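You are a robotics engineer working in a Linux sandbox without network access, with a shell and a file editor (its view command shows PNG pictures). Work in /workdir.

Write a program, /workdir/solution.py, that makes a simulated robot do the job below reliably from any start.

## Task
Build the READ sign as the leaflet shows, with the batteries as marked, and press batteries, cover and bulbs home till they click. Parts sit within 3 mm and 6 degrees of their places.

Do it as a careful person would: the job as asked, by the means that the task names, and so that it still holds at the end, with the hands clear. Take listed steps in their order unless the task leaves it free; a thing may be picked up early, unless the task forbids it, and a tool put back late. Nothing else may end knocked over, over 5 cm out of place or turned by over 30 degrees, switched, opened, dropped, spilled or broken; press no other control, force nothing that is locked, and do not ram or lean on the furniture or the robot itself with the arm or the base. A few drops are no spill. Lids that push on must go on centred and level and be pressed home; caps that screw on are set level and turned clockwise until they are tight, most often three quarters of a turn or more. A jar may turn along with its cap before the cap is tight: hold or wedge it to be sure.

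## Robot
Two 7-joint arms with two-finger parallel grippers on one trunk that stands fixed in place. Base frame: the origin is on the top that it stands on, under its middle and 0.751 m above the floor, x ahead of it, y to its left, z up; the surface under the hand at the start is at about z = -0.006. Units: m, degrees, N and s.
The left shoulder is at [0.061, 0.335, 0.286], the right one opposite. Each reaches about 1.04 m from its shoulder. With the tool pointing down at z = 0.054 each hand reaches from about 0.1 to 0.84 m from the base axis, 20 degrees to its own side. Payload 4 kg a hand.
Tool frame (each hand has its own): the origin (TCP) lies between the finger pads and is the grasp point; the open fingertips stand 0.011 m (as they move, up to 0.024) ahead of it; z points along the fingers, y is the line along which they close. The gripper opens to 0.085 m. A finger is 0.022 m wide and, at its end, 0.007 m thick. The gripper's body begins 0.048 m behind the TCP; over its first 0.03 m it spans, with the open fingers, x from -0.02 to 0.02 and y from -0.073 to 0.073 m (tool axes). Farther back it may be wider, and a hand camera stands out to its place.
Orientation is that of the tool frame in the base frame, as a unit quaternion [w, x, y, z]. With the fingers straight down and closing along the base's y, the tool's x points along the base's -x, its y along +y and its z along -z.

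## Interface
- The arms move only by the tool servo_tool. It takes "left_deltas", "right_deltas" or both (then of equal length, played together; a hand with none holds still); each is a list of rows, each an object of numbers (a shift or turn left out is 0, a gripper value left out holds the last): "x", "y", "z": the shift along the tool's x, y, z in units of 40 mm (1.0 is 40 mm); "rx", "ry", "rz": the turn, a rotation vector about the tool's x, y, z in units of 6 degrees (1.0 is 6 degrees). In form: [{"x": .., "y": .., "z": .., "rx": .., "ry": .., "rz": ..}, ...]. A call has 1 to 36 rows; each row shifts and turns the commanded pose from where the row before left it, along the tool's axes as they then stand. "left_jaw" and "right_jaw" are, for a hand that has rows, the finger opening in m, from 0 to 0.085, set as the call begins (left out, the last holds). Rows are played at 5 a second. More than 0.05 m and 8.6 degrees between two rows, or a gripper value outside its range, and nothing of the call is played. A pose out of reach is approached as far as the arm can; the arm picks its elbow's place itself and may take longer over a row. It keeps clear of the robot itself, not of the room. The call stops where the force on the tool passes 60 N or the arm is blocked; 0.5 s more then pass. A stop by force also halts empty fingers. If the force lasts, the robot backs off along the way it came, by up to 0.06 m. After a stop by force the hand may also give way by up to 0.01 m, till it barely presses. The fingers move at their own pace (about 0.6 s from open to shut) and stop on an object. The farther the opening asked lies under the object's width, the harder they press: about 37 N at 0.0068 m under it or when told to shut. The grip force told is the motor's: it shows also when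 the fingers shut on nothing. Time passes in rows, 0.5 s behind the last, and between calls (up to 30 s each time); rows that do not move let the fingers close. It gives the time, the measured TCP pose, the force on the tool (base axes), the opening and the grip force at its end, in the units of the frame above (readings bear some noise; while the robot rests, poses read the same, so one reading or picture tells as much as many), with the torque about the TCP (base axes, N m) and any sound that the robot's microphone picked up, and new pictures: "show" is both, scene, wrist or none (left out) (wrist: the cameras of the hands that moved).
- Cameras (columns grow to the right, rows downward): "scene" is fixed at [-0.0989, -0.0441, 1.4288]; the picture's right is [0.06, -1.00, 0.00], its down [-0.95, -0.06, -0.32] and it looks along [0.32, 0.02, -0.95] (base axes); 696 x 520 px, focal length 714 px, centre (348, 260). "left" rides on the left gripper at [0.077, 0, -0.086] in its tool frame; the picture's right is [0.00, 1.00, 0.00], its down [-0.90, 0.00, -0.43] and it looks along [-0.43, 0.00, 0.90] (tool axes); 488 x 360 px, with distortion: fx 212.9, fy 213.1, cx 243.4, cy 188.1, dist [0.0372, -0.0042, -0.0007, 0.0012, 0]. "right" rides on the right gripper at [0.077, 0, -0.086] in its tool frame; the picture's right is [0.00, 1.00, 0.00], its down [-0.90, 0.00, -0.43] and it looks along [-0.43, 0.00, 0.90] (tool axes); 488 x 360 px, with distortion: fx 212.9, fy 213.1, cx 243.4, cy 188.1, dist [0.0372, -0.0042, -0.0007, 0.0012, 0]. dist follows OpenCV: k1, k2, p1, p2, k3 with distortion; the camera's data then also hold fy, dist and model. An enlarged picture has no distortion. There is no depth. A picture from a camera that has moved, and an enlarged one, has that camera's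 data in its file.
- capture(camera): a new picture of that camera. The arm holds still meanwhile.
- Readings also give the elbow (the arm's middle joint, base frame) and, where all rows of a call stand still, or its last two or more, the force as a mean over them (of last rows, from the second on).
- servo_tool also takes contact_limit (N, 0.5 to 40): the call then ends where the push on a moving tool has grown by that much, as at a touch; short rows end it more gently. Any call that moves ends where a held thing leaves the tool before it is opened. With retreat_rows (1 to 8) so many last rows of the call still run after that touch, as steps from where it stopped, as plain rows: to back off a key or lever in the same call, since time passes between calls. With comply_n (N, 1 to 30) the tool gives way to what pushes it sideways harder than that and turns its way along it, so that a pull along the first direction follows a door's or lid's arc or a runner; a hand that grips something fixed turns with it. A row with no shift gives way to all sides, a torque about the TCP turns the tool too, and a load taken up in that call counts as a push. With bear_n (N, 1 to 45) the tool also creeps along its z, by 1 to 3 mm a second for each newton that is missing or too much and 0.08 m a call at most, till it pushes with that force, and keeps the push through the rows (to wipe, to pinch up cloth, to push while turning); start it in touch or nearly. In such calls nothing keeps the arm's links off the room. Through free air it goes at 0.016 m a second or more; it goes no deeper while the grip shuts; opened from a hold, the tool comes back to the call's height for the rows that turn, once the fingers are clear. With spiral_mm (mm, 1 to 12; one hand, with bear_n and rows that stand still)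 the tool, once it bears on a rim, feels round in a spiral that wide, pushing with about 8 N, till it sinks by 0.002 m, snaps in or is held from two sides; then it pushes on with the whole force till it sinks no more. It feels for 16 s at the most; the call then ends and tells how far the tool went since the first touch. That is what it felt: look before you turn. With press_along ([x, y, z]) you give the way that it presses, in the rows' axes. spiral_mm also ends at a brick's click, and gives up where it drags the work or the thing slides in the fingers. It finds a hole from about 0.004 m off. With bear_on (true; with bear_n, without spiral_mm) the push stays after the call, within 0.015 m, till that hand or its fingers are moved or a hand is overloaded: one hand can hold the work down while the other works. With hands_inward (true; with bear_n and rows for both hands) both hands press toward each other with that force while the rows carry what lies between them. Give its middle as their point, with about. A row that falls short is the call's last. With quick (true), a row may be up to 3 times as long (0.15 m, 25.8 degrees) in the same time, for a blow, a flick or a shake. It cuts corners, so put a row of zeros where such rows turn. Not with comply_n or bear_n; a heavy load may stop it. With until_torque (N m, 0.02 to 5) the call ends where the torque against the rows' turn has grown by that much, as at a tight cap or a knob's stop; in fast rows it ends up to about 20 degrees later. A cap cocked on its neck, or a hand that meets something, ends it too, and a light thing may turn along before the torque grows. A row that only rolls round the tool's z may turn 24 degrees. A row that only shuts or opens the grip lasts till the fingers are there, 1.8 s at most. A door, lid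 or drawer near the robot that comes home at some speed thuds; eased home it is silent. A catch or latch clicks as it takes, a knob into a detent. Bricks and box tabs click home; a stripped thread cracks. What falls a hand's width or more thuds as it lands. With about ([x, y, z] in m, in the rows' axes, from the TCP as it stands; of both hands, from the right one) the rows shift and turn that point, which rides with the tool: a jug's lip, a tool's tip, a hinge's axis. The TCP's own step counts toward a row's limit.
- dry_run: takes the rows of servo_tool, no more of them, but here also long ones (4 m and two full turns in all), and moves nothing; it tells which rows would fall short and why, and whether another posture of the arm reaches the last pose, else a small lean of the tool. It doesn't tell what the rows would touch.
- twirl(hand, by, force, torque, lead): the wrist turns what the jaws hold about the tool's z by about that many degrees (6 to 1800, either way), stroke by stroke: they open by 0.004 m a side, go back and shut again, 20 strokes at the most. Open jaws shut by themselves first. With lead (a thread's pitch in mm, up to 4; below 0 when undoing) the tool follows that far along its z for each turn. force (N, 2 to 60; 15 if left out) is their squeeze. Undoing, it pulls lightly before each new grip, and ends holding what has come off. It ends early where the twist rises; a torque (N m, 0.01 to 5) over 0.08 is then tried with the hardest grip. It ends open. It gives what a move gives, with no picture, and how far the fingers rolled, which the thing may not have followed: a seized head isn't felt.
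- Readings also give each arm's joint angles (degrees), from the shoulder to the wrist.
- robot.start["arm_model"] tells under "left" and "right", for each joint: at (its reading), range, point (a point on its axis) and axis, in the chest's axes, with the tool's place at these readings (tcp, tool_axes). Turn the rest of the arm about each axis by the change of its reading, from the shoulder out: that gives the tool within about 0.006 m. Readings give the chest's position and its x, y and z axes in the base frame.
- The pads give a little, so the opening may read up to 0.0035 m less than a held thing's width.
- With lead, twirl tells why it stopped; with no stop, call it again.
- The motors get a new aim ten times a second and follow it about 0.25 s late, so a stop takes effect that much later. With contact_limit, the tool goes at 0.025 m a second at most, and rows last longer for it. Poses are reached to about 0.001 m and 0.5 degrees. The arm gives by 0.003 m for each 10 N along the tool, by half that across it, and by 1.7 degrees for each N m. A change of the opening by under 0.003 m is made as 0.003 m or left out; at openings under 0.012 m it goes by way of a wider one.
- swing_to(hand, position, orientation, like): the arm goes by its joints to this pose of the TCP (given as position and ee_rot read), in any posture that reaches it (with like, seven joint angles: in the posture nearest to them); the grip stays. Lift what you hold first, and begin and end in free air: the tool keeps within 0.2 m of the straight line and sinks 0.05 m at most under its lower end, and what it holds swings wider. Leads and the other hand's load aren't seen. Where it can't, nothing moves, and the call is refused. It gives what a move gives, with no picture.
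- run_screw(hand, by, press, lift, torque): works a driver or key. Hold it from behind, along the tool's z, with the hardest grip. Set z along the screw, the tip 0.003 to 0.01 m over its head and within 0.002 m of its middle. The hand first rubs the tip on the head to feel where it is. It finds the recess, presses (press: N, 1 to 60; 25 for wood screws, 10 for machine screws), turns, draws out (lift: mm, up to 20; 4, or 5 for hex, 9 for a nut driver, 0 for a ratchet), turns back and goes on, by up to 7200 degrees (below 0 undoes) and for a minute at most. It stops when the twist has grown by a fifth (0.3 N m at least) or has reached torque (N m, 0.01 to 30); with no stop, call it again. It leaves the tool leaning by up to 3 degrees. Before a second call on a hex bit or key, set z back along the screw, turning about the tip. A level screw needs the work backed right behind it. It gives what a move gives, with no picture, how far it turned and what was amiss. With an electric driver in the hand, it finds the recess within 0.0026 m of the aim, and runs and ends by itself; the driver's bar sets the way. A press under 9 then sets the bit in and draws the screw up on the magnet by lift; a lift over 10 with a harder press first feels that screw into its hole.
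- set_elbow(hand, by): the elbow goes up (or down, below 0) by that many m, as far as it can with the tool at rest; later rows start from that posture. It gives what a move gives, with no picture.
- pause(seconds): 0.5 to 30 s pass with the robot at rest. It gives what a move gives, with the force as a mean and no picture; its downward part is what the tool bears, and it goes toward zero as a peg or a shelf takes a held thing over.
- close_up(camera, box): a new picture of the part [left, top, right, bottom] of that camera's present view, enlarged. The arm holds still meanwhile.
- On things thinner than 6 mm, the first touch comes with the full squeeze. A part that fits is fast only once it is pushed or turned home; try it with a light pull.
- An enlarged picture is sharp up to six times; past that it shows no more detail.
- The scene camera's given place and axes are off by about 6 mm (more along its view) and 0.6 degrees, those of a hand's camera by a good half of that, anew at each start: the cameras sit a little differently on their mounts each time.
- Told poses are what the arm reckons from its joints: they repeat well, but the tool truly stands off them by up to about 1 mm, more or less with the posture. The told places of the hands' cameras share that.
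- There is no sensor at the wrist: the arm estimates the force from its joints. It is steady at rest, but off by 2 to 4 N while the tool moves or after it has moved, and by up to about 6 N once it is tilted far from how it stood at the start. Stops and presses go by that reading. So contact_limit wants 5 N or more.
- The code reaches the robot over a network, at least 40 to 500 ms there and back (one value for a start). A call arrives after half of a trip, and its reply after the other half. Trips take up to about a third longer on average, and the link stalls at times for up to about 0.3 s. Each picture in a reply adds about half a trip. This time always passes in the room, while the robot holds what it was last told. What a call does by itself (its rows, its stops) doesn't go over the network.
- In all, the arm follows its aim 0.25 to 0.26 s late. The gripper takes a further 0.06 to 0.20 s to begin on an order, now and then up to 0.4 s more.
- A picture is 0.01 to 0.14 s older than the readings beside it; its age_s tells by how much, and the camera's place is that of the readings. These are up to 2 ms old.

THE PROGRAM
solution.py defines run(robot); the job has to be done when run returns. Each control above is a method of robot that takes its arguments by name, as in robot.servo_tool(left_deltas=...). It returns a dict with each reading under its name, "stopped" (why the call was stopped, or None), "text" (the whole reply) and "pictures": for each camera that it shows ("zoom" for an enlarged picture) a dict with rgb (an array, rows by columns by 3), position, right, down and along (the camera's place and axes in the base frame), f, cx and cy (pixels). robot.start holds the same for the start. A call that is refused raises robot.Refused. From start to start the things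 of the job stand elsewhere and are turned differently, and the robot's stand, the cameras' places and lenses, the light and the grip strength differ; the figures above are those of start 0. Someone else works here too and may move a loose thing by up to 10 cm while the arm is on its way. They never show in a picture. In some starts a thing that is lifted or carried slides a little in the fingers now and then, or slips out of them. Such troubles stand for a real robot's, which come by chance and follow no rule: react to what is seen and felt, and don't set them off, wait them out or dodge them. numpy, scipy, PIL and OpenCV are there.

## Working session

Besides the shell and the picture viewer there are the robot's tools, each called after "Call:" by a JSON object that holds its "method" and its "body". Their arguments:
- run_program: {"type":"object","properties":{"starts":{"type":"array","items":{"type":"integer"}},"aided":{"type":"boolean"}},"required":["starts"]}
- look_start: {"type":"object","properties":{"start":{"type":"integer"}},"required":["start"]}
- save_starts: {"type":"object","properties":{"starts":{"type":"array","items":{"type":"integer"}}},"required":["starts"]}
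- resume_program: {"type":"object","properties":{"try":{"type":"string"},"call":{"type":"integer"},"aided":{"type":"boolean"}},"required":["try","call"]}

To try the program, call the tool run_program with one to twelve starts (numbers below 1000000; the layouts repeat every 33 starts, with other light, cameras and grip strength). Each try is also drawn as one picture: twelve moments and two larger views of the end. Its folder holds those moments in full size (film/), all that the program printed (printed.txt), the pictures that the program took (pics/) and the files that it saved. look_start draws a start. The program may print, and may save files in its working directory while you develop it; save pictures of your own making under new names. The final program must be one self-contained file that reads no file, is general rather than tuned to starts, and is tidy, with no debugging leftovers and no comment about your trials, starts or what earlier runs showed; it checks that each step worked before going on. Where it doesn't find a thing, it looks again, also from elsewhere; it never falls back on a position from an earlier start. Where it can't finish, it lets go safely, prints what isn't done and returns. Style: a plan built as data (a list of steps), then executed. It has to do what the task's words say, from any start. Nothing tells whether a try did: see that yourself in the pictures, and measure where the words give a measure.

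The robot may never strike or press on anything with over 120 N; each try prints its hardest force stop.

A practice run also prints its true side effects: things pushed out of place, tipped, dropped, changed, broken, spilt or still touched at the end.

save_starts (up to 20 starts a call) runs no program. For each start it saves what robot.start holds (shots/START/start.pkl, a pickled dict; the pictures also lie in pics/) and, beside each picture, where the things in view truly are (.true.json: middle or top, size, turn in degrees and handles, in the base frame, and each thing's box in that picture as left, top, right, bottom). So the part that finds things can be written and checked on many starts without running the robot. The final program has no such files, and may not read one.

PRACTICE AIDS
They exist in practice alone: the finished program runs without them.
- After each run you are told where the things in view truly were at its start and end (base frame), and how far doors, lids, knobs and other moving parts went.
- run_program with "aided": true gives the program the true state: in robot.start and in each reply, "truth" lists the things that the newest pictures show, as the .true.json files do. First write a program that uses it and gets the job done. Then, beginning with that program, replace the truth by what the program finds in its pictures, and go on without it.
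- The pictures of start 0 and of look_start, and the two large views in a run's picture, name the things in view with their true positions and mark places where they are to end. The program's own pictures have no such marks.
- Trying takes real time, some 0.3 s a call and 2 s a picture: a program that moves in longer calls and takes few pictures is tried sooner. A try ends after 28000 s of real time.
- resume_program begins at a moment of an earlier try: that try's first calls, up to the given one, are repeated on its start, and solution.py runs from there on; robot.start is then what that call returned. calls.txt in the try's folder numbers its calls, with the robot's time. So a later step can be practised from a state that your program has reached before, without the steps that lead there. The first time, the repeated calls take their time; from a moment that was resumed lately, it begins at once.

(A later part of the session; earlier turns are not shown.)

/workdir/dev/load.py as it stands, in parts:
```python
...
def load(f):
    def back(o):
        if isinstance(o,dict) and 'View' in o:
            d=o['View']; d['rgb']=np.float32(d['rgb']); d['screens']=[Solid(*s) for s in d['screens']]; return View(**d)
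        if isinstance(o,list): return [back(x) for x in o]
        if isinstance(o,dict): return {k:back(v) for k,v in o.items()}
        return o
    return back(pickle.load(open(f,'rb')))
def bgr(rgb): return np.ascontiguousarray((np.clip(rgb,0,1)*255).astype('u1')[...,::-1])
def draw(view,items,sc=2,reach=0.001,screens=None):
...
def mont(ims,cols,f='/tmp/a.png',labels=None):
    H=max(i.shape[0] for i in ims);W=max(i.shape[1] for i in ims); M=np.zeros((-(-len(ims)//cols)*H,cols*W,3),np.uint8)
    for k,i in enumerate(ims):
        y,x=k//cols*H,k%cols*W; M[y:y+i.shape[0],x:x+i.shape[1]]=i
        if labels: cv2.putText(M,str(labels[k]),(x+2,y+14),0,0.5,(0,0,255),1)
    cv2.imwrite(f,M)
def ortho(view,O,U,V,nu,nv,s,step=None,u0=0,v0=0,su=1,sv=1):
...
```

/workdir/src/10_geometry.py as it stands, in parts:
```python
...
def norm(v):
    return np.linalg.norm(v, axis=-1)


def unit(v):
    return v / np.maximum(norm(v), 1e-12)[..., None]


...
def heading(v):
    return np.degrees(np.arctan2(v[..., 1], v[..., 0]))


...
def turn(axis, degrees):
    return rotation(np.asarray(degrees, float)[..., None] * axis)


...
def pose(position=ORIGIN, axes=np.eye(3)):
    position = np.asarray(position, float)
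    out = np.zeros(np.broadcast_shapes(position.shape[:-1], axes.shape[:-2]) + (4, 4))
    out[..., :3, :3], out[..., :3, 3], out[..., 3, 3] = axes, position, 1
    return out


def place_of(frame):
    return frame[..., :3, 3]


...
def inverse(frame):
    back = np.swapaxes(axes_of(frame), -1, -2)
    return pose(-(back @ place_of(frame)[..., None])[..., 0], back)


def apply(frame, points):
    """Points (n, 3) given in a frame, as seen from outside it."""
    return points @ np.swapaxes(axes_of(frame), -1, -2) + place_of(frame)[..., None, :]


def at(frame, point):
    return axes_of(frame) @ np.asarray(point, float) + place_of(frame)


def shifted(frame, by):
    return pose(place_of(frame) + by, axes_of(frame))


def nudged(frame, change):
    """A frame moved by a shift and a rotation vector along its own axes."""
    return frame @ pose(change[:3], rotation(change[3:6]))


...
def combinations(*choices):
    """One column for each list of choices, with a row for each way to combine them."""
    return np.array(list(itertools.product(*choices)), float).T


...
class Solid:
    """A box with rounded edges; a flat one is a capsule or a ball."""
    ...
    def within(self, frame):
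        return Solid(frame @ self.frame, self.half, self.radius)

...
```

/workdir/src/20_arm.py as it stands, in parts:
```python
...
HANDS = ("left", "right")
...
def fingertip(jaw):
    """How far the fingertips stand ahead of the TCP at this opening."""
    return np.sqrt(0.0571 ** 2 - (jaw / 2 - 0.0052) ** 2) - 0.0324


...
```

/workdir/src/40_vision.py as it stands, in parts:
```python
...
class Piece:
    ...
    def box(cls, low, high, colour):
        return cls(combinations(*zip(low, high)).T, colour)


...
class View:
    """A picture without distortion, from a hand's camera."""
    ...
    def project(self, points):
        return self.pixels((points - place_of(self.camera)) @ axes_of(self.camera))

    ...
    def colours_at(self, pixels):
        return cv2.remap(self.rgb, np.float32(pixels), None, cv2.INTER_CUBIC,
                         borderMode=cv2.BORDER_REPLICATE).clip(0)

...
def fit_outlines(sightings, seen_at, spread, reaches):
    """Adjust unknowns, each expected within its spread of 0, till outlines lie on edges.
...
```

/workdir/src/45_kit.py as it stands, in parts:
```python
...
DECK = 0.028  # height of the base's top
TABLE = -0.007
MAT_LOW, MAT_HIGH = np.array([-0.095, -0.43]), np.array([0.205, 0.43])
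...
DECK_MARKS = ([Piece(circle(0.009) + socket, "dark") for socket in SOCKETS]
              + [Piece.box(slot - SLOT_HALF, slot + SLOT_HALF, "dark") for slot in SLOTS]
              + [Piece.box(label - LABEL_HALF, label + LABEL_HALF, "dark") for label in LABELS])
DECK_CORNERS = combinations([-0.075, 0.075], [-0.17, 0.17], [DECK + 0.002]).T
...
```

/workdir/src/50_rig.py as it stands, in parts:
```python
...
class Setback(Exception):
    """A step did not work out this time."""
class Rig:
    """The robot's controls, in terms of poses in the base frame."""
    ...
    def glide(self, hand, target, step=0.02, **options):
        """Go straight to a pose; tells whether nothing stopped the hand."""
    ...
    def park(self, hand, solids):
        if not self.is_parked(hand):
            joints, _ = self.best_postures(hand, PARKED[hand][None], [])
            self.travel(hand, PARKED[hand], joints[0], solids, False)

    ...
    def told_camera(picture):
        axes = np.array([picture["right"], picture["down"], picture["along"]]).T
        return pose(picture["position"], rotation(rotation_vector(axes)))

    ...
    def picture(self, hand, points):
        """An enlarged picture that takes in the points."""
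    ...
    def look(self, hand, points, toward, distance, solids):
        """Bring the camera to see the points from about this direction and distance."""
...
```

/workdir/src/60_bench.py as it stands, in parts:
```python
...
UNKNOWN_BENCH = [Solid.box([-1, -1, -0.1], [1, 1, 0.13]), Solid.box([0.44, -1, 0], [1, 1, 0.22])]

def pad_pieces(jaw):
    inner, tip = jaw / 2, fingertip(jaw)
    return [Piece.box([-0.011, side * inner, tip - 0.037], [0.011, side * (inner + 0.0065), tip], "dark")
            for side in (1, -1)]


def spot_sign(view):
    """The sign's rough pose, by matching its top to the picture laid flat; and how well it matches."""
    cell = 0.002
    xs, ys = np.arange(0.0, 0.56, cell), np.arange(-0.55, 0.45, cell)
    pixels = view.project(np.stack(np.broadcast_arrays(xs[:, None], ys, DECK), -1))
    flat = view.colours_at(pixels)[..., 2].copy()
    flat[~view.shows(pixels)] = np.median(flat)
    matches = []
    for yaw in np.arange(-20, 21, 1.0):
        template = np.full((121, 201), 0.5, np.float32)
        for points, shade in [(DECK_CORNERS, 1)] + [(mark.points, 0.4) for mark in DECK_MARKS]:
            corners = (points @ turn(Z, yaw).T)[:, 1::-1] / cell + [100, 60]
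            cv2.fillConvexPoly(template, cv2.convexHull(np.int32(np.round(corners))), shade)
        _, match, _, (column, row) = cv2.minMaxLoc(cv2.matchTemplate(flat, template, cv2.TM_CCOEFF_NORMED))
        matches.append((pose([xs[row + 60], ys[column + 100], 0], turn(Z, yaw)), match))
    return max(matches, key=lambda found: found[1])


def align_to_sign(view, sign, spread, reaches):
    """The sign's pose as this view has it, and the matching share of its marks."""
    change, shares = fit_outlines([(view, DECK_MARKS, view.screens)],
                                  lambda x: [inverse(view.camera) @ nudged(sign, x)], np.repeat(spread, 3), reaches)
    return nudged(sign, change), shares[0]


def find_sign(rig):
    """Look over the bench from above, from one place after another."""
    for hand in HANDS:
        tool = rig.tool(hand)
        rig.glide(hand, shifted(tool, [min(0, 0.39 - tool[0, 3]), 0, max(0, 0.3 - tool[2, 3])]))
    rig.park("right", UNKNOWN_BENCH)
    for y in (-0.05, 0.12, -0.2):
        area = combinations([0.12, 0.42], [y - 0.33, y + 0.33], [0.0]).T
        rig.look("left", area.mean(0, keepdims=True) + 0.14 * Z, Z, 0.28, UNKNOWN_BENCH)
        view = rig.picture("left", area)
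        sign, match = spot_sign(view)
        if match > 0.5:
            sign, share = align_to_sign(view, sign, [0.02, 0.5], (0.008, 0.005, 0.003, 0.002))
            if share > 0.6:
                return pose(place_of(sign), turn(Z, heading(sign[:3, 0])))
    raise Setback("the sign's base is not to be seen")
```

Call:
{"method": "run_program", "body": {"starts": [28,11,2]}}

```text
start 28: the program ran to its end; ended at 97 s after 49 calls; force stops 0; side effects: none; picture: runs/007_start28/film.png
truly, at the start (base frame, m): teal letter middle [0.356, -0.405, 0.048], turned -92.0 degrees; yellow letter middle [0.353, -0.505, 0.048], turned -92.0 degrees; purple letter middle [0.251, -0.401, 0.048], turned -92.0 degrees; pink letter middle [0.248, -0.501, 0.048], turned -92.0 degrees; rechargeable battery middle [0.423, 0.037, 0.008], turned 32.0 degrees; rechargeable battery middle [0.387, -0.107, 0.007], turned 87.0 degrees; battery cover middle [0.432, -0.275, 0.011], turned 158.0 degrees; pink bulb middle [0.448, 0.087, 0.01], turned 134.0 degrees; pink bulb middle [0.372, 0.2, 0.01], turned -173.0 degrees; yellow bulb middle [0.392, 0.257, 0.01], turned -63.0 degrees; yellow bulb middle [0.327, 0.073, 0.023], turned -92.0 degrees; teal bulb middle [0.411, 0.094, 0.01], turned 47.0 degrees; teal bulb middle [0.44, 0.161, 0.01], turned 166.0 degrees; purple bulb middle [0.177, 0.244, 0.003], turned 175.0 degrees; purple bulb middle [0.141, 0.155, 0.003], turned 60.0 degrees; wing nut middle [0.546, -0.206, 0.135], turned -92.0 degrees
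truly, at the end (base frame, m): teal letter middle [0.356, -0.405, 0.048], turned -92.0 degrees; yellow letter middle [0.353, -0.505, 0.048], turned -92.0 degrees; purple letter middle [0.251, -0.401, 0.048], turned -92.0 degrees; pink letter middle [0.248, -0.501, 0.048], turned -92.0 degrees; rechargeable battery middle [0.423, 0.037, 0.008], turned 32.0 degrees; rechargeable battery middle [0.387, -0.107, 0.007], turned 87.0 degrees; battery cover middle [0.432, -0.275, 0.011], turned 158.0 degrees; pink bulb middle [0.448, 0.087, 0.01], turned 134.0 degrees; pink bulb middle [0.372, 0.2, 0.01], turned -173.0 degrees; yellow bulb middle [0.392, 0.257, 0.01], turned -63.0 degrees; yellow bulb middle [0.327, 0.073, 0.023], turned -92.0 degrees; teal bulb middle [0.411, 0.094, 0.01], turned 47.0 degrees; teal bulb middle [0.44, 0.161, 0.01], turned 166.0 degrees; purple bulb middle [0.177, 0.244, 0.003], turned 175.0 degrees; purple bulb middle [0.141, 0.155, 0.003], turned 60.0 degrees; letter sign board middle [0.335, -0.159, 0.003], turned -92.0 degrees
   #1 servo l t1 [374.7 -31.  350.6] F[0.0, 0.1, 0.2] w85.3   
   #2 servo r t2 [ 389.3 -355.4  300.2] F[0.3, 0.2, -0.6] w85.3   
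   #3 swing r t13 [ 269.5 -559.7  300.3] [-62   2 -15 105   0  72  77]   
   #4 swing l t14 [333.8 -50.  322.8] [ 49  25   0  70  -6  88 130]   
[[ 1.    0.04  0.    0.29]
 [-0.04  1.    0.   -0.16]
 [ 0.    0.    1.   -0.  ]
 [ 0.    0.    0.    1.  ]]
   #6 swing l t16 [ 350.9 -155.3  203.5] [ 54  42  -2  62  -5  78 125]   
   #8 servo l t17 [ 350.9 -155.3  203.6] F[0.6, 0.5, -0.2] w24.1 {'left_jaw': 0.024}  
   #10 servo l t18 [ 350.8 -155.3  203.5] F[0.6, 0.4, -0.2] w85.3 {'left_jaw': 0.085}  
   #12 swing l t20 [ 260.3 -187.8  210.5] [ 79  37   0  74  20  69 122]   
   #14 swing l t24 [349.  -54.8 172.7] [ 35  34   1  93 -34  64  72]   
   #16 swing l t28 [ 288.6 -174.8  214. ] [ 69  52   1  44   5 100  23]   
   #18 swing l t31 [506.2 263.6 398.5] [ 11  26   1  56   2 105  52]   
   #19 swing l t34 [269.9 559.8 300.4] [-44   1   3 106   0  72  78]   
   #20 swing r t37 [ 253.1 -211.6  203.5] [-35 -12 -48 134 -19  49  59]   
   #22 servo r t38 [ 253.5 -211.5  204. ] F[0.9, -1.0, 1.4] w24.1 {'right_jaw': 0.024}  
   #24 servo r t40 [ 253.5 -211.5  203.9] F[1.0, -1.1, 1.6] w85.3 {'right_jaw': 0.085}  
   #26 swing r t44 [239.9 -99.1 200.8] [ 20  18 -68 125  44  64 123]   
   #28 swing r t48 [ 348.6 -257.4  172.4] [ -6  26  -2 109 -19  69 102]   
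   #30 swing r t51 [ 344.5 -107.2  200.4] [ 47  28   1  93   9  78 101]   
   #32 swing r t57 [ 260.8 -408.6  185.6] [-40  29   2 112 -15  81   1]   
   #33 swing r t63 [ 142.4 -514.8  156.7] [-129   41    1  134  -39   68  -95]   
   #35 swing r t66 [ 306.9 -509.9  221.8] [ -74    2   -2  135  -48   49 -130]   
   #37 swing r t74 [ 379.8 -418.4  239.7] [-2 27  0 92 15 88 -1]   
   #39 swing r t76 [ 310.2 -393.7  232.3] [ 29  12  -1 127  39  71  39]   
   #41 swing r t80 [ 280.3 -189.2  165.6] [ 29   1  -3 136   1  34  -3]   
   #43 swing r t83 [ 285.5 -118.7  167.3] [ 84  22  -1 132  54  56  50]   
   #45 swing l t87 [329.6 209.5 143.6] [ 13  14  -2 126 -11  41 112]   
   #47 swing r t94 [ 270.  -560.4  300.1] [-36   1  11 106   0  72  78]   
   #48 swing l t97 [355.4  74.5 118.4] [55 55  0 73 18 96 89]   
wall 80.44687485694885

start 11: the program ran to its end; ended at 85 s after 47 calls; force stops 0; side effects: none; picture: runs/007_start11/film.png
truly, at the start (base frame, m): teal letter middle [0.331, -0.359, 0.047], turned -96.0 degrees; yellow letter middle [0.321, -0.459, 0.047], turned -96.0 degrees; purple letter middle [0.226, -0.349, 0.047], turned -96.0 degrees; pink letter middle [0.216, -0.449, 0.047], turned -96.0 degrees; rechargeable battery middle [0.397, 0.053, 0.007], turned -85.0 degrees; rechargeable battery middle [0.459, 0.087, 0.007], turned 12.0 degrees; battery cover middle [0.452, -0.157, 0.01], turned 57.0 degrees; pink bulb middle [0.136, 0.02, 0.003], turned 137.0 degrees; pink bulb middle [0.222, 0.141, 0.01], turned 23.0 degrees; yellow bulb middle [0.392, 0.259, 0.01], turned 113.0 degrees; yellow bulb middle [0.412, 0.109, 0.01], turned -25.0 degrees; teal bulb middle [0.18, 0.27, 0.003], turned 160.0 degrees; teal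 bulb middle [0.443, 0.249, 0.01], turned 127.0 degrees; purple bulb middle [0.213, 0.193, 0.01], turned -108.0 degrees; purple bulb middle [0.273, 0.221, 0.022], turned -96.0 degrees; leaflet middle [0.638, -0.072, 0.346], turned -94.0 degrees
truly, at the end (base frame, m): teal letter middle [0.331, -0.359, 0.047], turned -96.0 degrees; yellow letter middle [0.321, -0.459, 0.047], turned -96.0 degrees; purple letter middle [0.226, -0.349, 0.047], turned -96.0 degrees; pink letter middle [0.216, -0.449, 0.047], turned -96.0 degrees; rechargeable battery middle [0.397, 0.053, 0.007], turned -85.0 degrees; rechargeable battery middle [0.459, 0.087, 0.007], turned 12.0 degrees; battery cover middle [0.452, -0.157, 0.01], turned 57.0 degrees; pink bulb middle [0.136, 0.02, 0.003], turned 137.0 degrees; pink bulb middle [0.222, 0.141, 0.01], turned 23.0 degrees; yellow bulb middle [0.392, 0.259, 0.01], turned 113.0 degrees; yellow bulb middle [0.412, 0.109, 0.01], turned -25.0 degrees; teal bulb middle [0.443, 0.249, 0.01], turned 127.0 degrees; purple bulb middle [0.213, 0.193, 0.01], turned -108.0 degrees; purple bulb middle [0.273, 0.221, 0.022], turned -96.0 degrees; sign base middle [0.27, -0.107, 0.02], turned -96.0 degrees; letter sign board middle [0.325, -0.113, 0.003], turned -96.0 degrees
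   #1 servo l t1 [390.   93.5 308. ] F[1.5, 0.1, 1.0] w85.2   
   #2 servo r t2 [ 372.1 -269.5  347.1] F[0.2, 0.3, 0.4] w85.2   
   #3 swing r t10 [ 269.9 -560.2  300. ] [-30   1  18 106   0  71  78]   
   #4 swing l t12 [334.  -50.3 323.1] [ 51  25   2  70  -7  88 131]   
[[ 0.99  0.1   0.    0.27]
 [-0.1   0.99  0.   -0.11]
 [ 0.    0.    1.    0.  ]
 [ 0.    0.    0.    1.  ]]
   #6 swing l t14 [ 337.7 -109.4  205.8] [ 53  36   0  74  -6  74 128]   
   #8 servo l t16 [ 337.7 -109.1  205.6] F[-0.2, 0.0, 0.7] w23.6 {'left_jaw': 0.024}  
   #10 servo l t17 [ 337.8 -109.1  205.6] F[-0.2, 0.0, 0.7] w85.2 {'left_jaw': 0.085}  
   #12 swing l t20 [ 247.3 -141.2  213. ] [ 79  31   0  85  21  66 119]   
   #14 swing l t24 [365.7 -18.2 164.5] [ 29  37   0  90 -32  69 105]   
   #16 swing l t27 [ 307.1 -136.   211.5] [64 49  0 50  4 99 56]   
   #18 swing l t31 [385.5 277.5 323.7] [11 10  0 92  1 86 64]   
   #19 swing l t34 [269.6 560.1 300.1] [-35   1  12 106   0  71  78]   
   #20 swing r t37 [ 305.5 -165.5  207.2] [ 22   6  -3 120  -9  53  99]   
   #22 servo r t39 [ 305.5 -165.8  206.9] F[0.7, -3.2, 0.8] w24.4 {'right_jaw': 0.024}  
   #24 servo r t40 [ 305.5 -165.8  206.9] F[0.6, -3.2, 0.7] w85.2 {'right_jaw': 0.085}  
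   #26 swing r t43 [ 247.1 -142.6  214. ] [ 60  -8  -1 136  22  40  73]   
   #28 swing r t46 [ 285.9 -180.   204.1] [ 10  10   0 121 -22  62  29]   
   #30 swing r t49 [307.  -82.5 213.6] [51 24  0 97  8 76 65]   
   #32 swing r t61 [ 143.9 -471.3  200.6] [-97  31  36 135 -33  84 -42]   
   #34 swing r t64 [ 273.6 -481.3  217.3] [-86  12   2 136 -47  65 -85]   
   #36 swing r t69 [ 346.4 -376.7  241.6] [ 2 23 -1 99 12 87 -5]   
   #38 swing r t72 [ 276.6 -347.2  235.5] [ 40  12  -2 127  32  76  33]   
   #40 swing r t75 [ 290.4 -170.   169.4] [ 28   3  -1 133  -6  36  34]   
   #42 swing r t79 [259.6 -82.4 165.4] [ 91  22  -2 136  62  53  60]   
   #44 swing l t82 [305.  263.  145.3] [  4   7  -1 135 -12  37  94]   
   #46 swing l t85 [341.1 134.4 140.1] [53 44  0 91 21 85 58]   
wall 71.99111533164978

start 2: the program ran to its end; ended at 90 s after 47 calls; force stops 0; side effects: none; picture: runs/007_start2/film.png
truly, at the start (base frame, m): teal letter middle [0.356, -0.284, 0.053], turned -92.0 degrees; yellow letter middle [0.352, -0.384, 0.053], turned -92.0 degrees; purple letter middle [0.251, -0.279, 0.053], turned -92.0 degrees; pink letter middle [0.247, -0.379, 0.053], turned -92.0 degrees; rechargeable battery middle [0.407, -0.149, 0.013], turned 176.0 degrees; rechargeable battery middle [0.466, -0.233, 0.013], turned -72.0 degrees; battery cover middle [0.459, -0.065, 0.016], turned -107.0 degrees; pink bulb middle [0.173, 0.171, 0.009], turned 152.0 degrees; pink bulb middle [0.262, 0.245, 0.028], turned -92.0 degrees; yellow bulb middle [0.168, 0.215, 0.008], turned -152.0 degrees; yellow bulb middle [0.206, 0.357, 0.015], turned 122.0 degrees; teal bulb middle [0.106, 0.069, 0.009], turned -3.0 degrees; teal bulb middle [0.336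, 0.338, 0.028], turned -92.0 degrees; purple bulb middle [0.395, 0.334, 0.016], turned -106.0 degrees; purple bulb middle [0.373, 0.211, 0.016], turned -80.0 degrees; blotter pad middle [0.648, -0.225, 0.145], turned -2.0 degrees
truly, at the end (base frame, m): teal letter middle [0.356, -0.284, 0.053], turned -92.0 degrees; purple letter middle [0.251, -0.279, 0.053], turned -92.0 degrees; pink letter middle [0.247, -0.379, 0.053], turned -92.0 degrees; rechargeable battery middle [0.407, -0.149, 0.013], turned 176.0 degrees; rechargeable battery middle [0.466, -0.233, 0.013], turned -72.0 degrees; battery cover middle [0.459, -0.065, 0.016], turned -107.0 degrees; pink bulb middle [0.173, 0.171, 0.009], turned 152.0 degrees; pink bulb middle [0.262, 0.245, 0.028], turned -92.0 degrees; yellow bulb middle [0.168, 0.215, 0.008], turned -152.0 degrees; yellow bulb middle [0.206, 0.357, 0.015], turned 122.0 degrees; teal bulb middle [0.106, 0.069, 0.009], turned -3.0 degrees; teal bulb middle [0.336, 0.338, 0.028], turned -92.0 degrees; purple bulb middle [0.395, 0.334, 0.016], turned -106.0 degrees; purple bulb middle [0.373, 0.211, 0.016], turned -80.0 degrees; sign base middle [0.281, -0.035, 0.026], turned -92.0 degrees; letter sign board middle [0.336, -0.038, 0.008], turned -92.0 degrees
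   #1 servo l t1 [389.9 111.5 300.6] F[2.0, -0.5, -0.2] w85.1   
   #2 servo r t4 [ 389.6 -368.3  299.6] F[1.0, 0.2, -0.5] w85.1   
   #3 swing r t16 [ 270.6 -560.1  299.7] [-37   1  11 106   0  72  78]   
   #4 swing l t19 [325.3 -18.  323.3] [ 46  18  -1  81  -7  81 103]   
[[ 1.    0.04  0.    0.28]
 [-0.04  1.    0.   -0.04]
 [ 0.    0.    1.    0.  ]
 [ 0.    0.    0.    1.  ]]
   #6 swing l t21 [335.4  -3.8 207.5] [ 42  23  -2  96  -7  62 108]   
   #8 servo l t23 [334.5  -3.8 207.6] F[3.0, -0.4, 0.7] w24.1 {'left_jaw': 0.024}  
   #10 servo l t24 [334.5  -3.8 207.5] F[2.9, -0.6, 0.8] w85.1 {'left_jaw': 0.085}  
   #12 swing l t27 [261.  -35.9 217.4] [ 71  16  -2 107  23  52  92]   
   #14 swing l t30 [312.3  56.4 190.6] [ 26  21   0 111 -30  59  49]   
   #16 swing l t33 [281.9 -54.7 217.8] [64 34 -1 77  8 84 24]   
   #18 swing l t40 [270.  560.1 299.8] [-41   1   6 106   0  72  78]   
   #19 swing r t44 [311.3 -92.6 208.1] [ 34  11  -1 114  -9  53  89]   
   #21 servo r t45 [311.4 -92.8 208.2] F[-1.3, -1.7, 0.1] w24.1 {'right_jaw': 0.024}  
   #23 servo r t47 [311.4 -92.8 208.2] F[-1.4, -1.8, 0.1] w85.1 {'right_jaw': 0.085}  
   #25 swing r t50 [253.4 -69.4 214.8] [ 61   2  -8 127  25  42  64]   
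   #27 swing r t53 [ 291.  -106.8  205.6] [ 23  13   0 116 -25  60  19]   
   #29 swing r t56 [281.  -18.3 218.6] [59 26 -2 91  9 78 26]   
   #31 swing r t60 [ 257.2 -401.9  240.5] [-14  24  17 105  -7  93 -18]   
   #32 swing r t64 [ 127.6 -465.5  220.4] [-91  31  33 127 -26  91 -61]   
   #34 swing r t68 [ 331.5 -371.1  243.5] [ -44  -10   -1  137  -41   49 -110]   
   #36 swing r t74 [ 370.1 -299.7  243.5] [ 12  27   0  92   8  91 -13]   
   #38 swing r t76 [ 267.1 -269.7  231.7] [ 54  17  -1 120  27  80  -4]   
   #40 swing r t80 [272.5 -70.  170.3] [ 51  10  -2 124   6  37 -28]   
   #42 swing r t84 [272.1 -39.8 173.3] [ 88  21  -1 132  65  50  35]   
   #44 swing l t87 [293.  337.5 147.3] [-14   6  -1 136 -12  39 111]   
   #46 swing l t90 [349.8 193.2 122. ] [46 46 -1 96 25 82 88]   
wall 74.11043763160706
```

```bash
cd /workdir; cat > /tmp/c.py <<'E'
exec(open('dev/load.py').read())
def cal(views,sign,pads,w=0.0005):
    sight=[(v,DECK_MARKS,v.screens) for v in views]+[(v,pad_pieces(v.jaw),[Solid.box([-.1,-.1,-0.05],[.016,.1,fingertip(v.jaw)-0.016]).within(v.tool)]) for v in views if pads]
    def seen(x):
        S=nudged(sign,np.r_[x[:3],0,0,x[3]]); M={'left':nudged(pose(),x[4:10]),'right':nudged(pose(),x[10:16])}
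        C=[inverse(v.camera@M[v.hand]) for v in views]
        return [c@shifted(S,x[16+3*i:19+3*i]) for i,c in enumerate(C)]+[c@v.tool for c,v in zip(C,views) if pads]
    sp=np.r_[[0.02]*3,3,([0.004,0.004,0.008]+[0.5]*3)*2,[w]*3*len(views)]
    t=time.time(); x,sh=fit_outlines(sight,seen,sp,(0.007,0.004,0.002,0.001,0.001))
    S=nudged(sign,np.r_[x[:3],0,0,x[3]])
    print(pads,S[:3,3]*1e3,'%.2f'%heading(S[:3,0]),x[4:7]*1e3,x[7:10],x[10:13]*1e3,x[13:16],'sd',x[16:].reshape(-1,3).std(0)*1e3,'%.1fs'%(time.time()-t)); print('   ',sh)
    return x,S,seen(x),sight
for st in (2,11,28):
    d=load(f'runs/007_start{st}/cal.pkl'); views=d['views']; print(d['sign'][:3,3]*1e3)
    wide=[v for v in views if v.focus<450 and v.jaw>0.08]; wide=[views[i] for i in (0,3,4,5,6,9,10,11)]
    cal(wide,d['sign'],False); x,S,fr,sight=cal(wide,d['sign'],True)
for v in views: v.camera=v.camera@nudged(pose(),x[4:10] if v.hand=='left' else x[10:16])
mont([draw(views[i],[(DECK_MARKS,S),(pad_pieces(views[i].jaw),views[i].tool)],screens=[]) for i in (0,1,2,7)],2)
E
python3 /tmp/c.py
```

```text
[279.74 -36.07   3.99]
False [281.13 -35.07   6.23] -2.20 [-0.02  3.11 -1.15] [ 0.14  0.19 -0.17] [0.81 1.37 1.45] [ 0.14  0.11 -0.11] sd [0.11 0.14 0.11] 1.1s
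    [1.   0.99 0.99 0.98 0.99 0.99 0.99 0.99]
True [281.17 -34.91   4.68] -2.19 [0.4  1.61 0.01] [ 0.01  0.13 -0.21] [1.66 0.06 2.65] [ 0.1   0.05 -0.16] sd [0.29 0.54 0.06] 1.6s
    [1.   0.99 0.99 0.98 0.99 0.99 0.99 0.99 0.38 0.68 0.35 0.   0.4  0.   0.3  0.  ]
[ 273.65 -109.33    2.43]
False [ 270.58 -107.07    0.41] -5.92 [ 0.65 -2.83  0.91] [0.12 0.2  0.07] [-2.49  1.03 -0.16] [-0.06  0.06  0.04] sd [0.23 0.18 0.18] 1.1s
    [0.99 0.99 0.99 0.98 0.99 0.99 0.99 0.99]
True [ 270.48 -106.63   -1.25] -5.94 [ 0.82 -3.88  2.33] [0.06 0.2  0.08] [-1.87 -1.11  0.91] [-0.18  0.01  0.04] sd [0.57 0.39 0.2 ] 1.5s
    [1.   0.99 0.99 0.97 0.99 0.99 0.98 0.99 0.   0.25 0.05 0.   0.1  0.45 0.15 0.  ]
[ 286.9  -155.49   -0.2 ]
False [ 283.88 -153.25    2.5 ] -2.02 [ 3.39 -1.09 -1.74] [ 0.28 -0.02 -0.02] [-1.19 -1.24 -0.33] [ 0.14 -0.09  0.48] sd [0.56 0.76 0.63] 1.5s
    [0.99 0.99 0.17 0.13 1.   0.15 0.99 0.15]
True [ 283.71 -153.13    3.75] -2.02 [ 3.66 -1.   -2.87] [ 0.22 -0.02 -0.02] [-1.76 -0.73 -1.86] [ 0.15 -0.08  0.48] sd [0.49 0.86 0.67] 1.9s
    [0.99 0.99 0.17 0.13 1.   0.15 1.   0.15 0.15 0.   0.   0.   0.35 0.48 0.4  0.  ]
```

View /tmp/a.png

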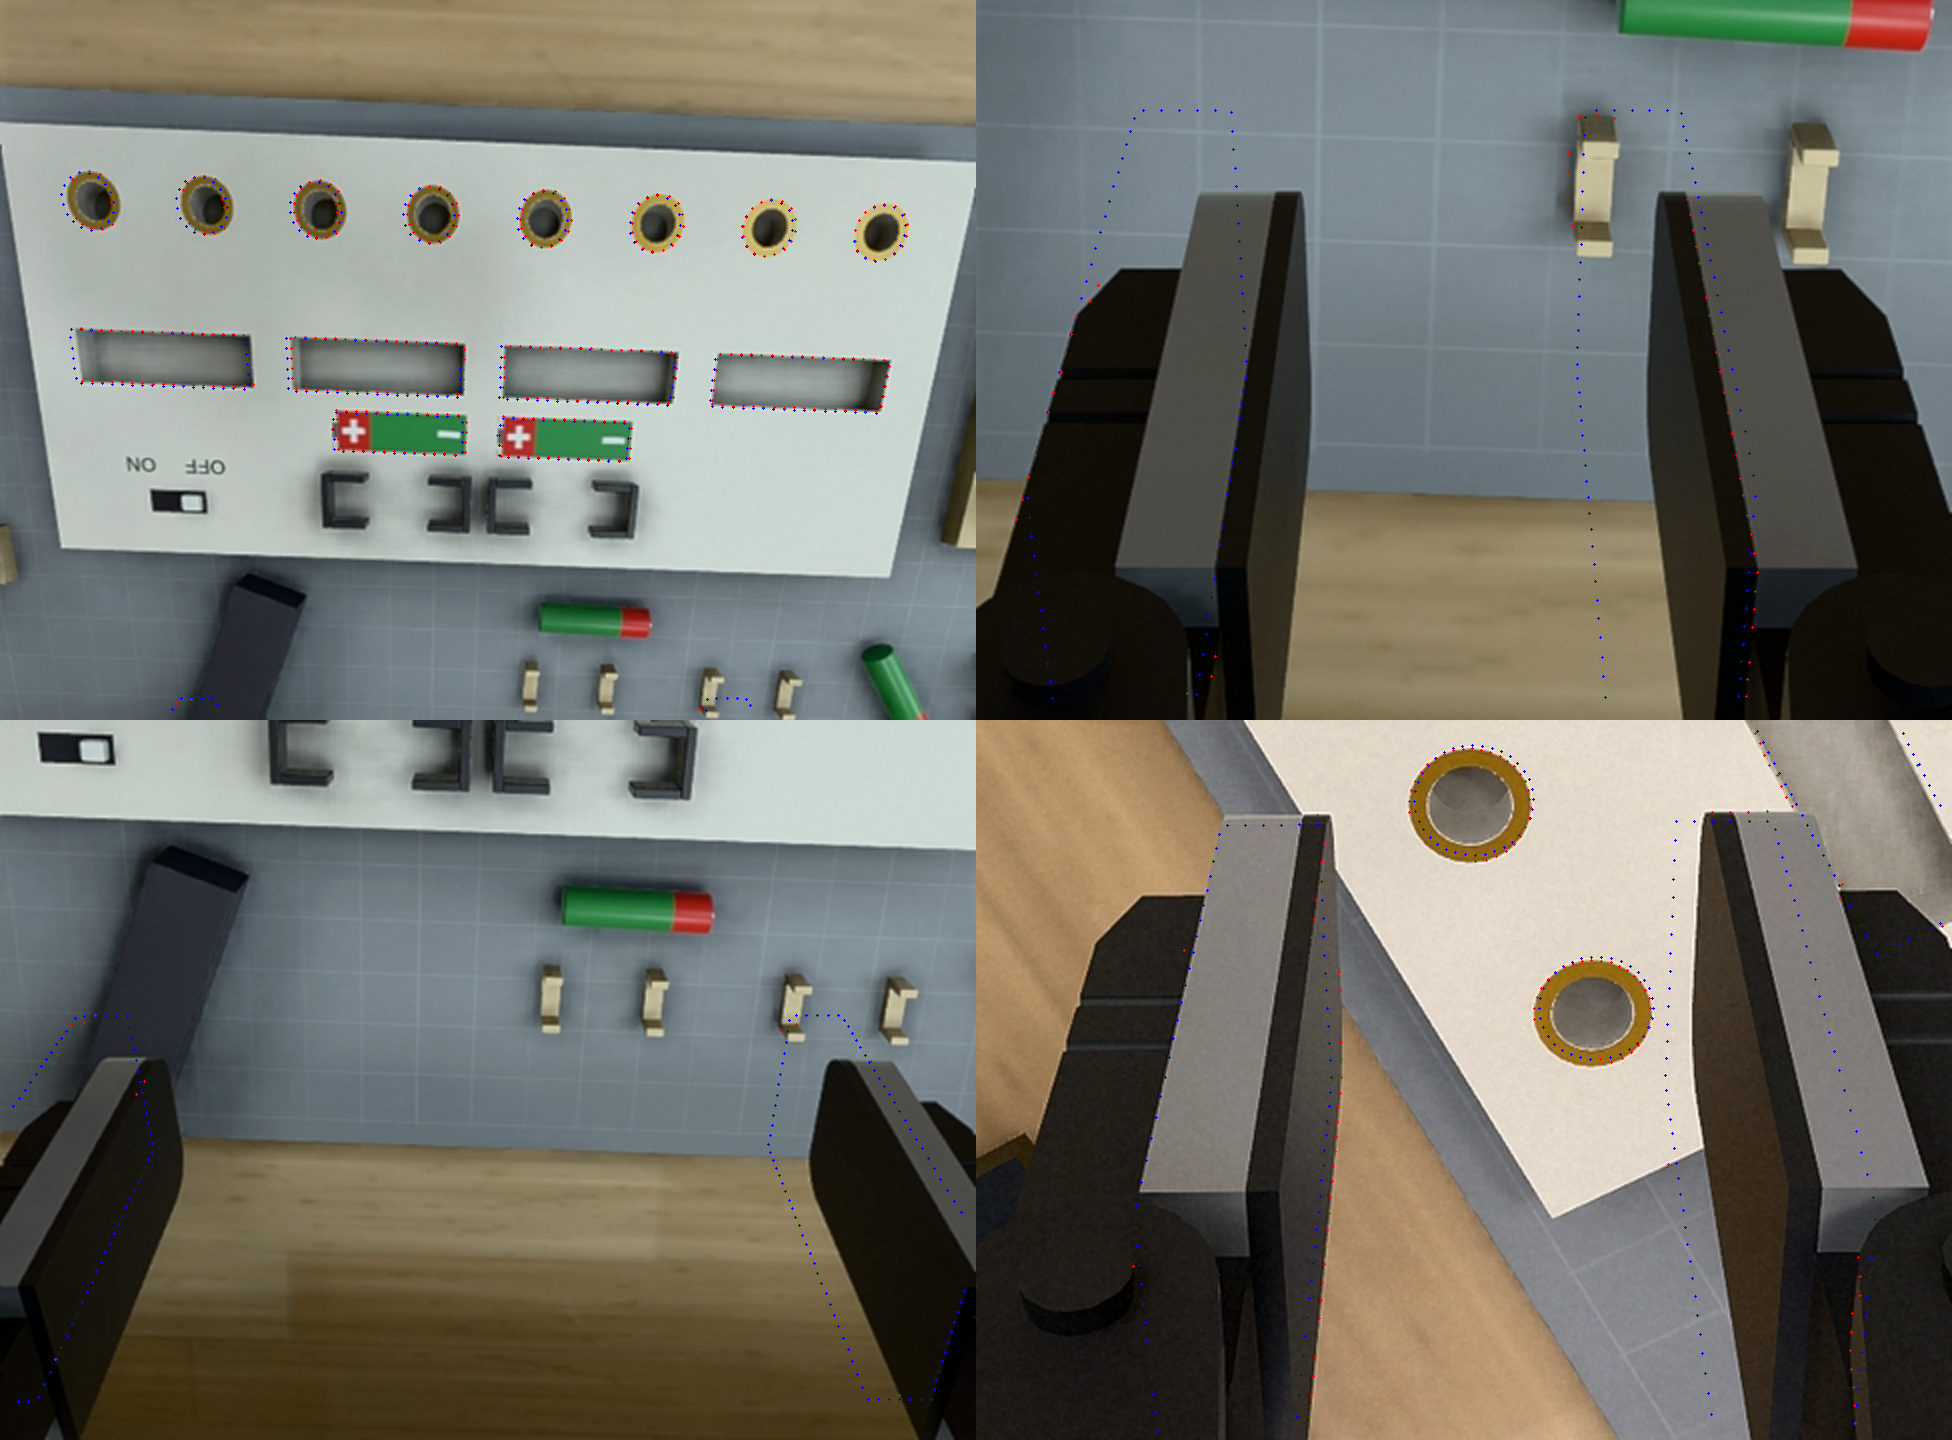

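```bash
cd /workdir; python3 - <<'E'
s=open('src/60_bench.py').read()
a=s.index('def pad_pieces'); b=s.index('def spot_sign')
s=s[:a]+s[b:]
a=s.index('def find_sign')
s=s[:a]+'''def sign_in(view):
    """The sign's pose as this view has it, with nothing known before; None if it isn't there."""
    sign, match = spot_sign(view)
    if match < 0.45:
        return None
    sign, _ = align_to_sign(view, sign, [0.02, 0.5], (0.008, 0.006, 0.004))
    sign, share = align_to_sign(view, sign, [0.02, 2], (0.003, 0.002, 0.001))
    return sign if share > 0.7 else None


def find_sign(rig):
    """Look over the bench from above, from one place after another."""
    for hand in HANDS:
        tool = rig.tool(hand)
        rig.glide(hand, shifted(tool, [min(0, 0.39 - tool[0, 3]), 0, max(0, 0.3 - tool[2, 3])]))
    rig.park("right", UNKNOWN_BENCH)
    for y in (-0.05, 0.12, -0.2):
        area = combinations([0.12, 0.42], [y - 0.33, y + 0.33], [0.0]).T
        rig.look("left", area.mean(0, keepdims=True) + 0.14 * Z, Z, 0.28, UNKNOWN_BENCH)
        sign = sign_in(rig.picture("left", area))
        if sign is not None:
            return pose(place_of(sign), turn(Z, heading(sign[:3, 0])))
    raise Setback("the sign's base is not to be seen")


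def calibration_views(rig, hand, sign, solids):
    """Views of the sign from several sides, each with the edges of its marks."""
    side = np.sign(rig.arms[hand].shoulder[1])
    corners, found = apply(sign, DECK_CORNERS), []
    for x, y in ((0, 0), (-0.55, 0.1), (0, -0.6), (0.45, 0), (0, 0.7), (-0.3, 0.3), (0.3, -0.3), (-0.3, -0.3)):
        try:
            rig.look(hand, corners, np.array([x, y * side, 1]), 0.27, solids)
        except Setback:
            continue
        view = rig.picture(hand, apply(sign, DECK_CORNERS * [1.15, 1.08, 1]))
        seen = sign_in(view)
        if seen is not None:
            found.append((view, view.edges(DECK_MARKS, inverse(view.camera) @ seen, 0.001, view.screens)[0]))
        if len(found) == 5:
            return found
    raise Setback(f"the {hand} camera cannot make out the sign's marks")


def solve_mounts(found, sign):
    """The sign's pose and each camera's error on its mount that best explain the views."""
    spread = np.r_[[0.02] * 3, 3, ([0.004, 0.004, 0.008] + [0.5] * 3) * 2, [0.0004] * 3 * len(found)]

    def unpack(scaled):
        x = scaled * spread
        errors = {"left": nudged(pose(), x[4:10]), "right": nudged(pose(), x[10:16])}
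        return nudged(sign, np.r_[x[:3], 0, 0, x[3]]), errors, x[16:].reshape(-1, 3)

    def misses(scaled):
        frame, errors, arm_errors = unpack(scaled)
        return np.concatenate([scaled] + [
            view.misses(edges, inverse(view.camera @ errors[view.hand]) @ shifted(frame, arm_error))
            for (view, edges), arm_error in zip(found, arm_errors)])

    return unpack(least_squares(misses, np.zeros(len(spread)), loss="soft_l1").x)[:2]


def white_of(view, sign):
    """The colour cast of a camera, from the blank part of the sign's top."""
    pixels = view.project(apply(sign, combinations([-0.033, -0.02], np.linspace(-0.14, 0.14, 15), [DECK]).T))
    colour = np.median(view.colours_at(pixels[None])[0], axis=0) / DECK_COLOUR
    return colour / colour.mean()


'''
open('src/60_bench.py','w').write(s)
s=open('src/45_kit.py').read()
s=s.replace('TABLE = -0.007','DECK_COLOUR = np.array([1.0, 0.99, 0.94])\nTABLE = -0.007')
open('src/45_kit.py','w').write(s)
E
cat > /tmp/c.py <<'E'
exec(open('dev/load.py').read())
R={}
for st in (2,28,11):
    d=load(f'runs/007_start{st}/cal.pkl'); views=d['views']
    found=[]
    for v in [views[i] for i in (0,3,4,5,6,9,10,11)]:
        s=sign_in(v); print('%.2f'%spot_sign(v)[1],end=' ')
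        if s is not None: found.append((v,v.edges(DECK_MARKS,inverse(v.camera)@s,0.001,v.screens)[0]))
    S,E=solve_mounts(found,d['sign']); print(len(found),S[:3,3]*1e3,heading(S[:3,0]),[E[h][:3,3]*1e3 for h in HANDS],white_of(views[0],S),white_of(views[6],S))
    R[st]=(S,E)
pickle.dump(R,open('dev/cal007.pkl','wb'))
P=load('runs/007_start11/parts.pkl')
for v in P: v.camera=inverse(S)@v.camera@E[v.hand]
mont([ortho(P[0],[-0.030,-0.295,0.05],-Y,-Z,950,600,0.0002,0.01,0,0.05,1,-1),ortho(P[1],[0.075,-0.295,0.05],-Y,-Z,950,600,0.0002,0.01,0,0.05,1,-1),cv2.resize(bgr(P[3].rgb),None,fx=1.6,fy=1.6),ortho(P[4],[0.05,0,0.039],-Y,-X,950,600,0.00015,0.005,0,0.05,-1,-1)],2)
E
python3 /tmp/c.py
```

```text
0.71 0.70 0.68 0.59 0.69 0.69 0.73 0.62 8 [281.13 -35.07   6.25] -2.2333372785023826 [array([ 0.07,  2.95, -1.24]), array([0.96, 1.44, 1.44])] [0.98 0.99 1.02] [0.97 1.   1.03]
0.77 0.73 0.73 0.65 0.71 0.65 0.71 0.71 8 [ 279.78 -156.63    0.33] -1.9876763386144938 [array([-1.21, -4.84, -1.96]), array([-3.13,  2.37,  3.73])] [0.96 1.01 1.03] [1.03 0.99 0.98]
0.75 0.71 0.73 0.64 0.71 0.71 0.74 0.67 8 [ 270.6  -107.06    0.4 ] -5.8954711118509096 [array([ 0.63, -2.82,  0.94]), array([-2.48,  1.06, -0.18])] [1.02 0.99 1.  ] [0.98 0.99 1.04]
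```

View /tmp/a.png

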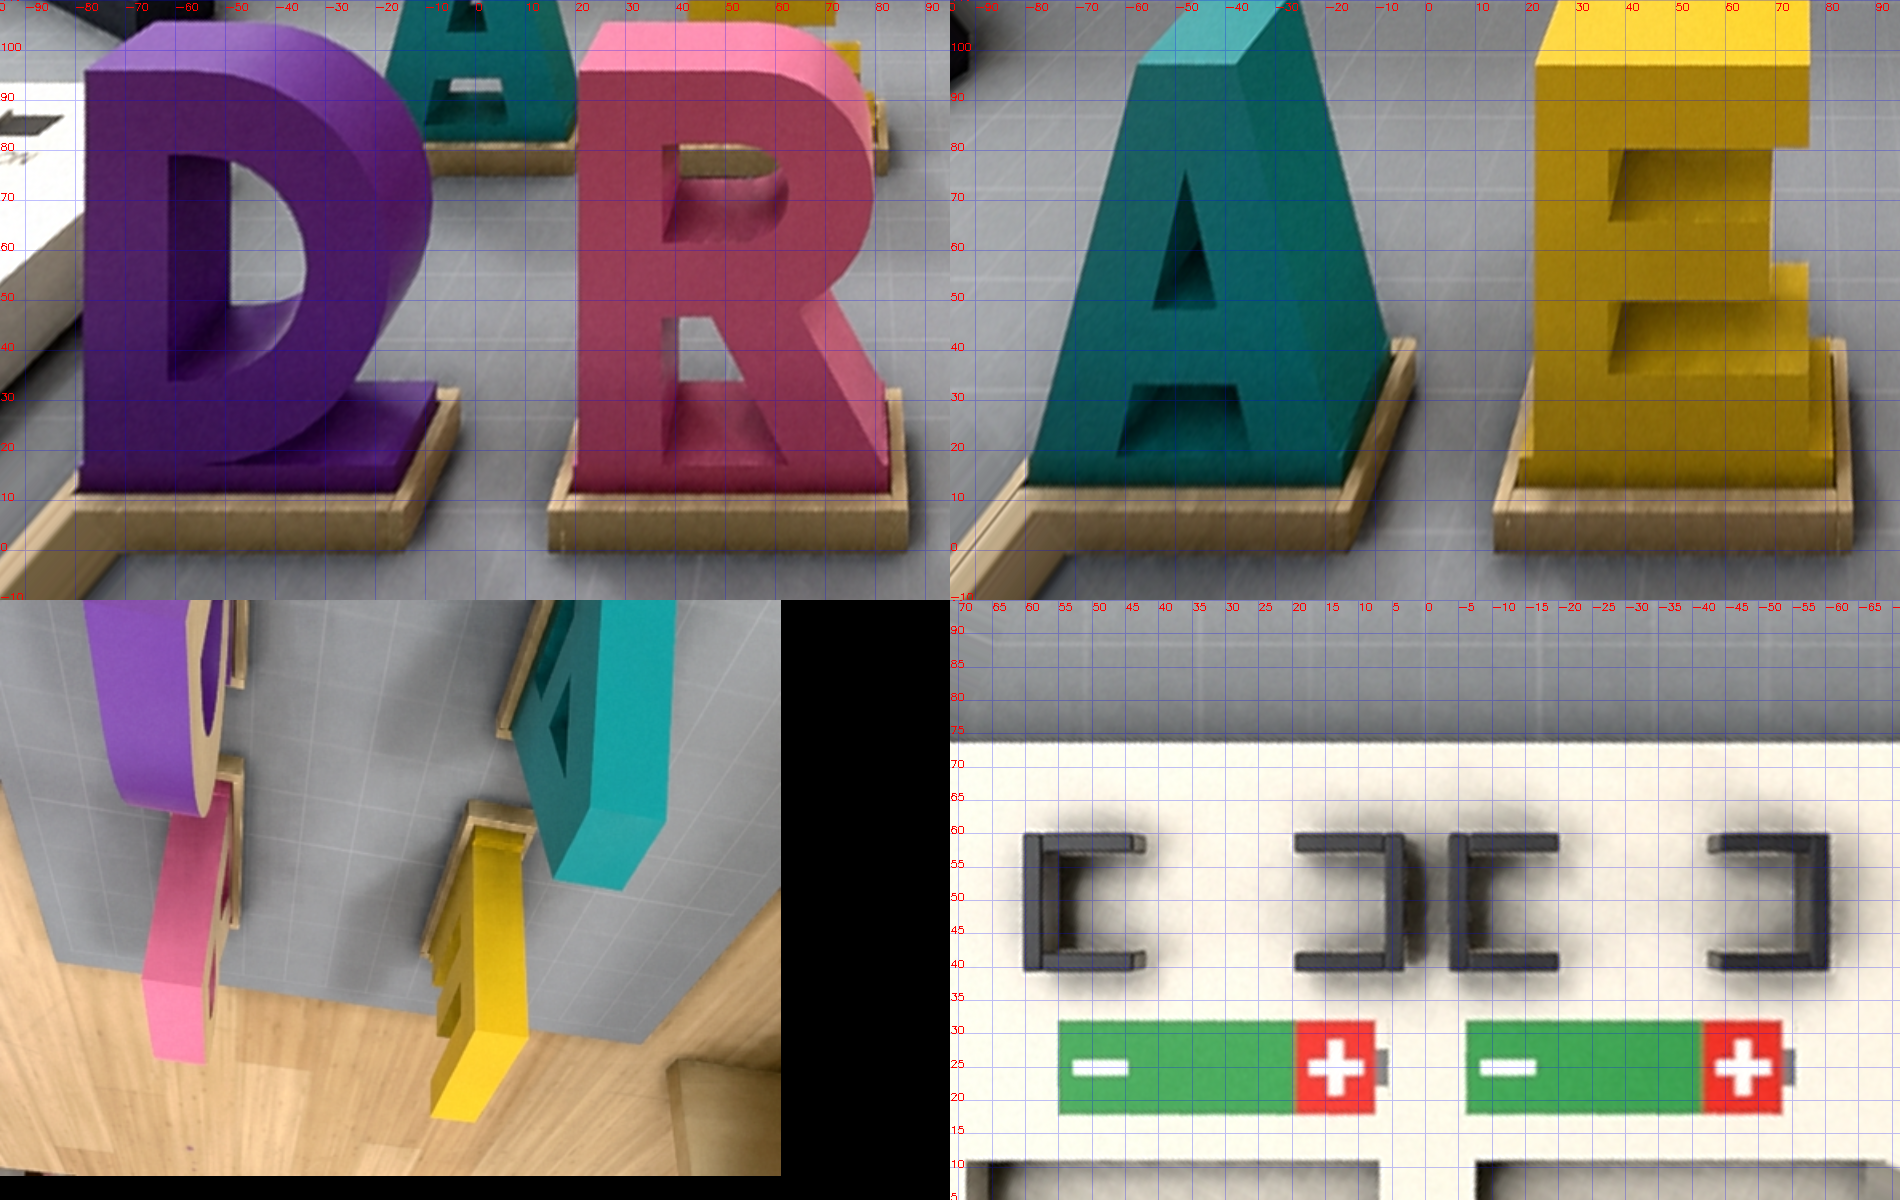

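```bash
cd /workdir; cat > /tmp/c.py <<'E'
exec(open('dev/load.py').read())
S,E=pickle.load(open('dev/cal007.pkl','rb'))[11]
P=load('runs/007_start11/parts.pkl')
for v in P: v.camera=inverse(S)@v.camera@E[v.hand]
ims=[ortho(P[i],[x,y,0.05],-Y,-Z,400,520,0.0002,0.01,0,0.05,1,-1) for i,x,y in ((0,-0.029,-0.345),(1,0.076,-0.345),(1,0.076,-0.245),(0,-0.029,-0.245))]
best=[]
for z in np.arange(0.008,0.025,0.001):
    a,b=[ortho(P[i],[0.005,0.31,z],-Y,-X,180,100,0.001).astype('f').mean(-1) for i in (6,7)]
    best.append((np.median(np.sort(np.abs(a/np.median(a)-b/np.median(b)).ravel())[-2500:]),z))
print(min(best))
a=ortho(P[6],[0.005,0.31,min(best)[1]],-Y,-X,800,520,0.0003,0.01,0.31,0.005,-1,-1)
p=pickle.load(open('runs/005_start0/bulb0.pkl','rb'))['pic']
v=View('left',np.float32(p['rgb']/255),p['f'],np.array([p['cx'],p['cy']])-.5,nudged(Rig.told_camera(p),[0.0014,0.0006,0.007,0,0,0]),pose(),0,[])
u=unit(np.r_[(np.array([487-269,359-207])-v.centre)/v.focus,1]); c=at(v.camera,u*(v.camera[2,3]-0.013)/-(v.camera[2,:3]@u))
ax=turn(Z,31)@turn(Y,15)@X
b=ortho(v,c,ax,-np.cross(Z,ax)/norm(np.cross(Z,ax)),800,520,0.00007,0.002)
cv2.imwrite('/tmp/a.png',np.vstack([np.hstack(ims),np.hstack([a,b])]))
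E
python3 /tmp/c.py
```

```text
(np.float32(0.2130017), np.float64(0.012000000000000004))
```

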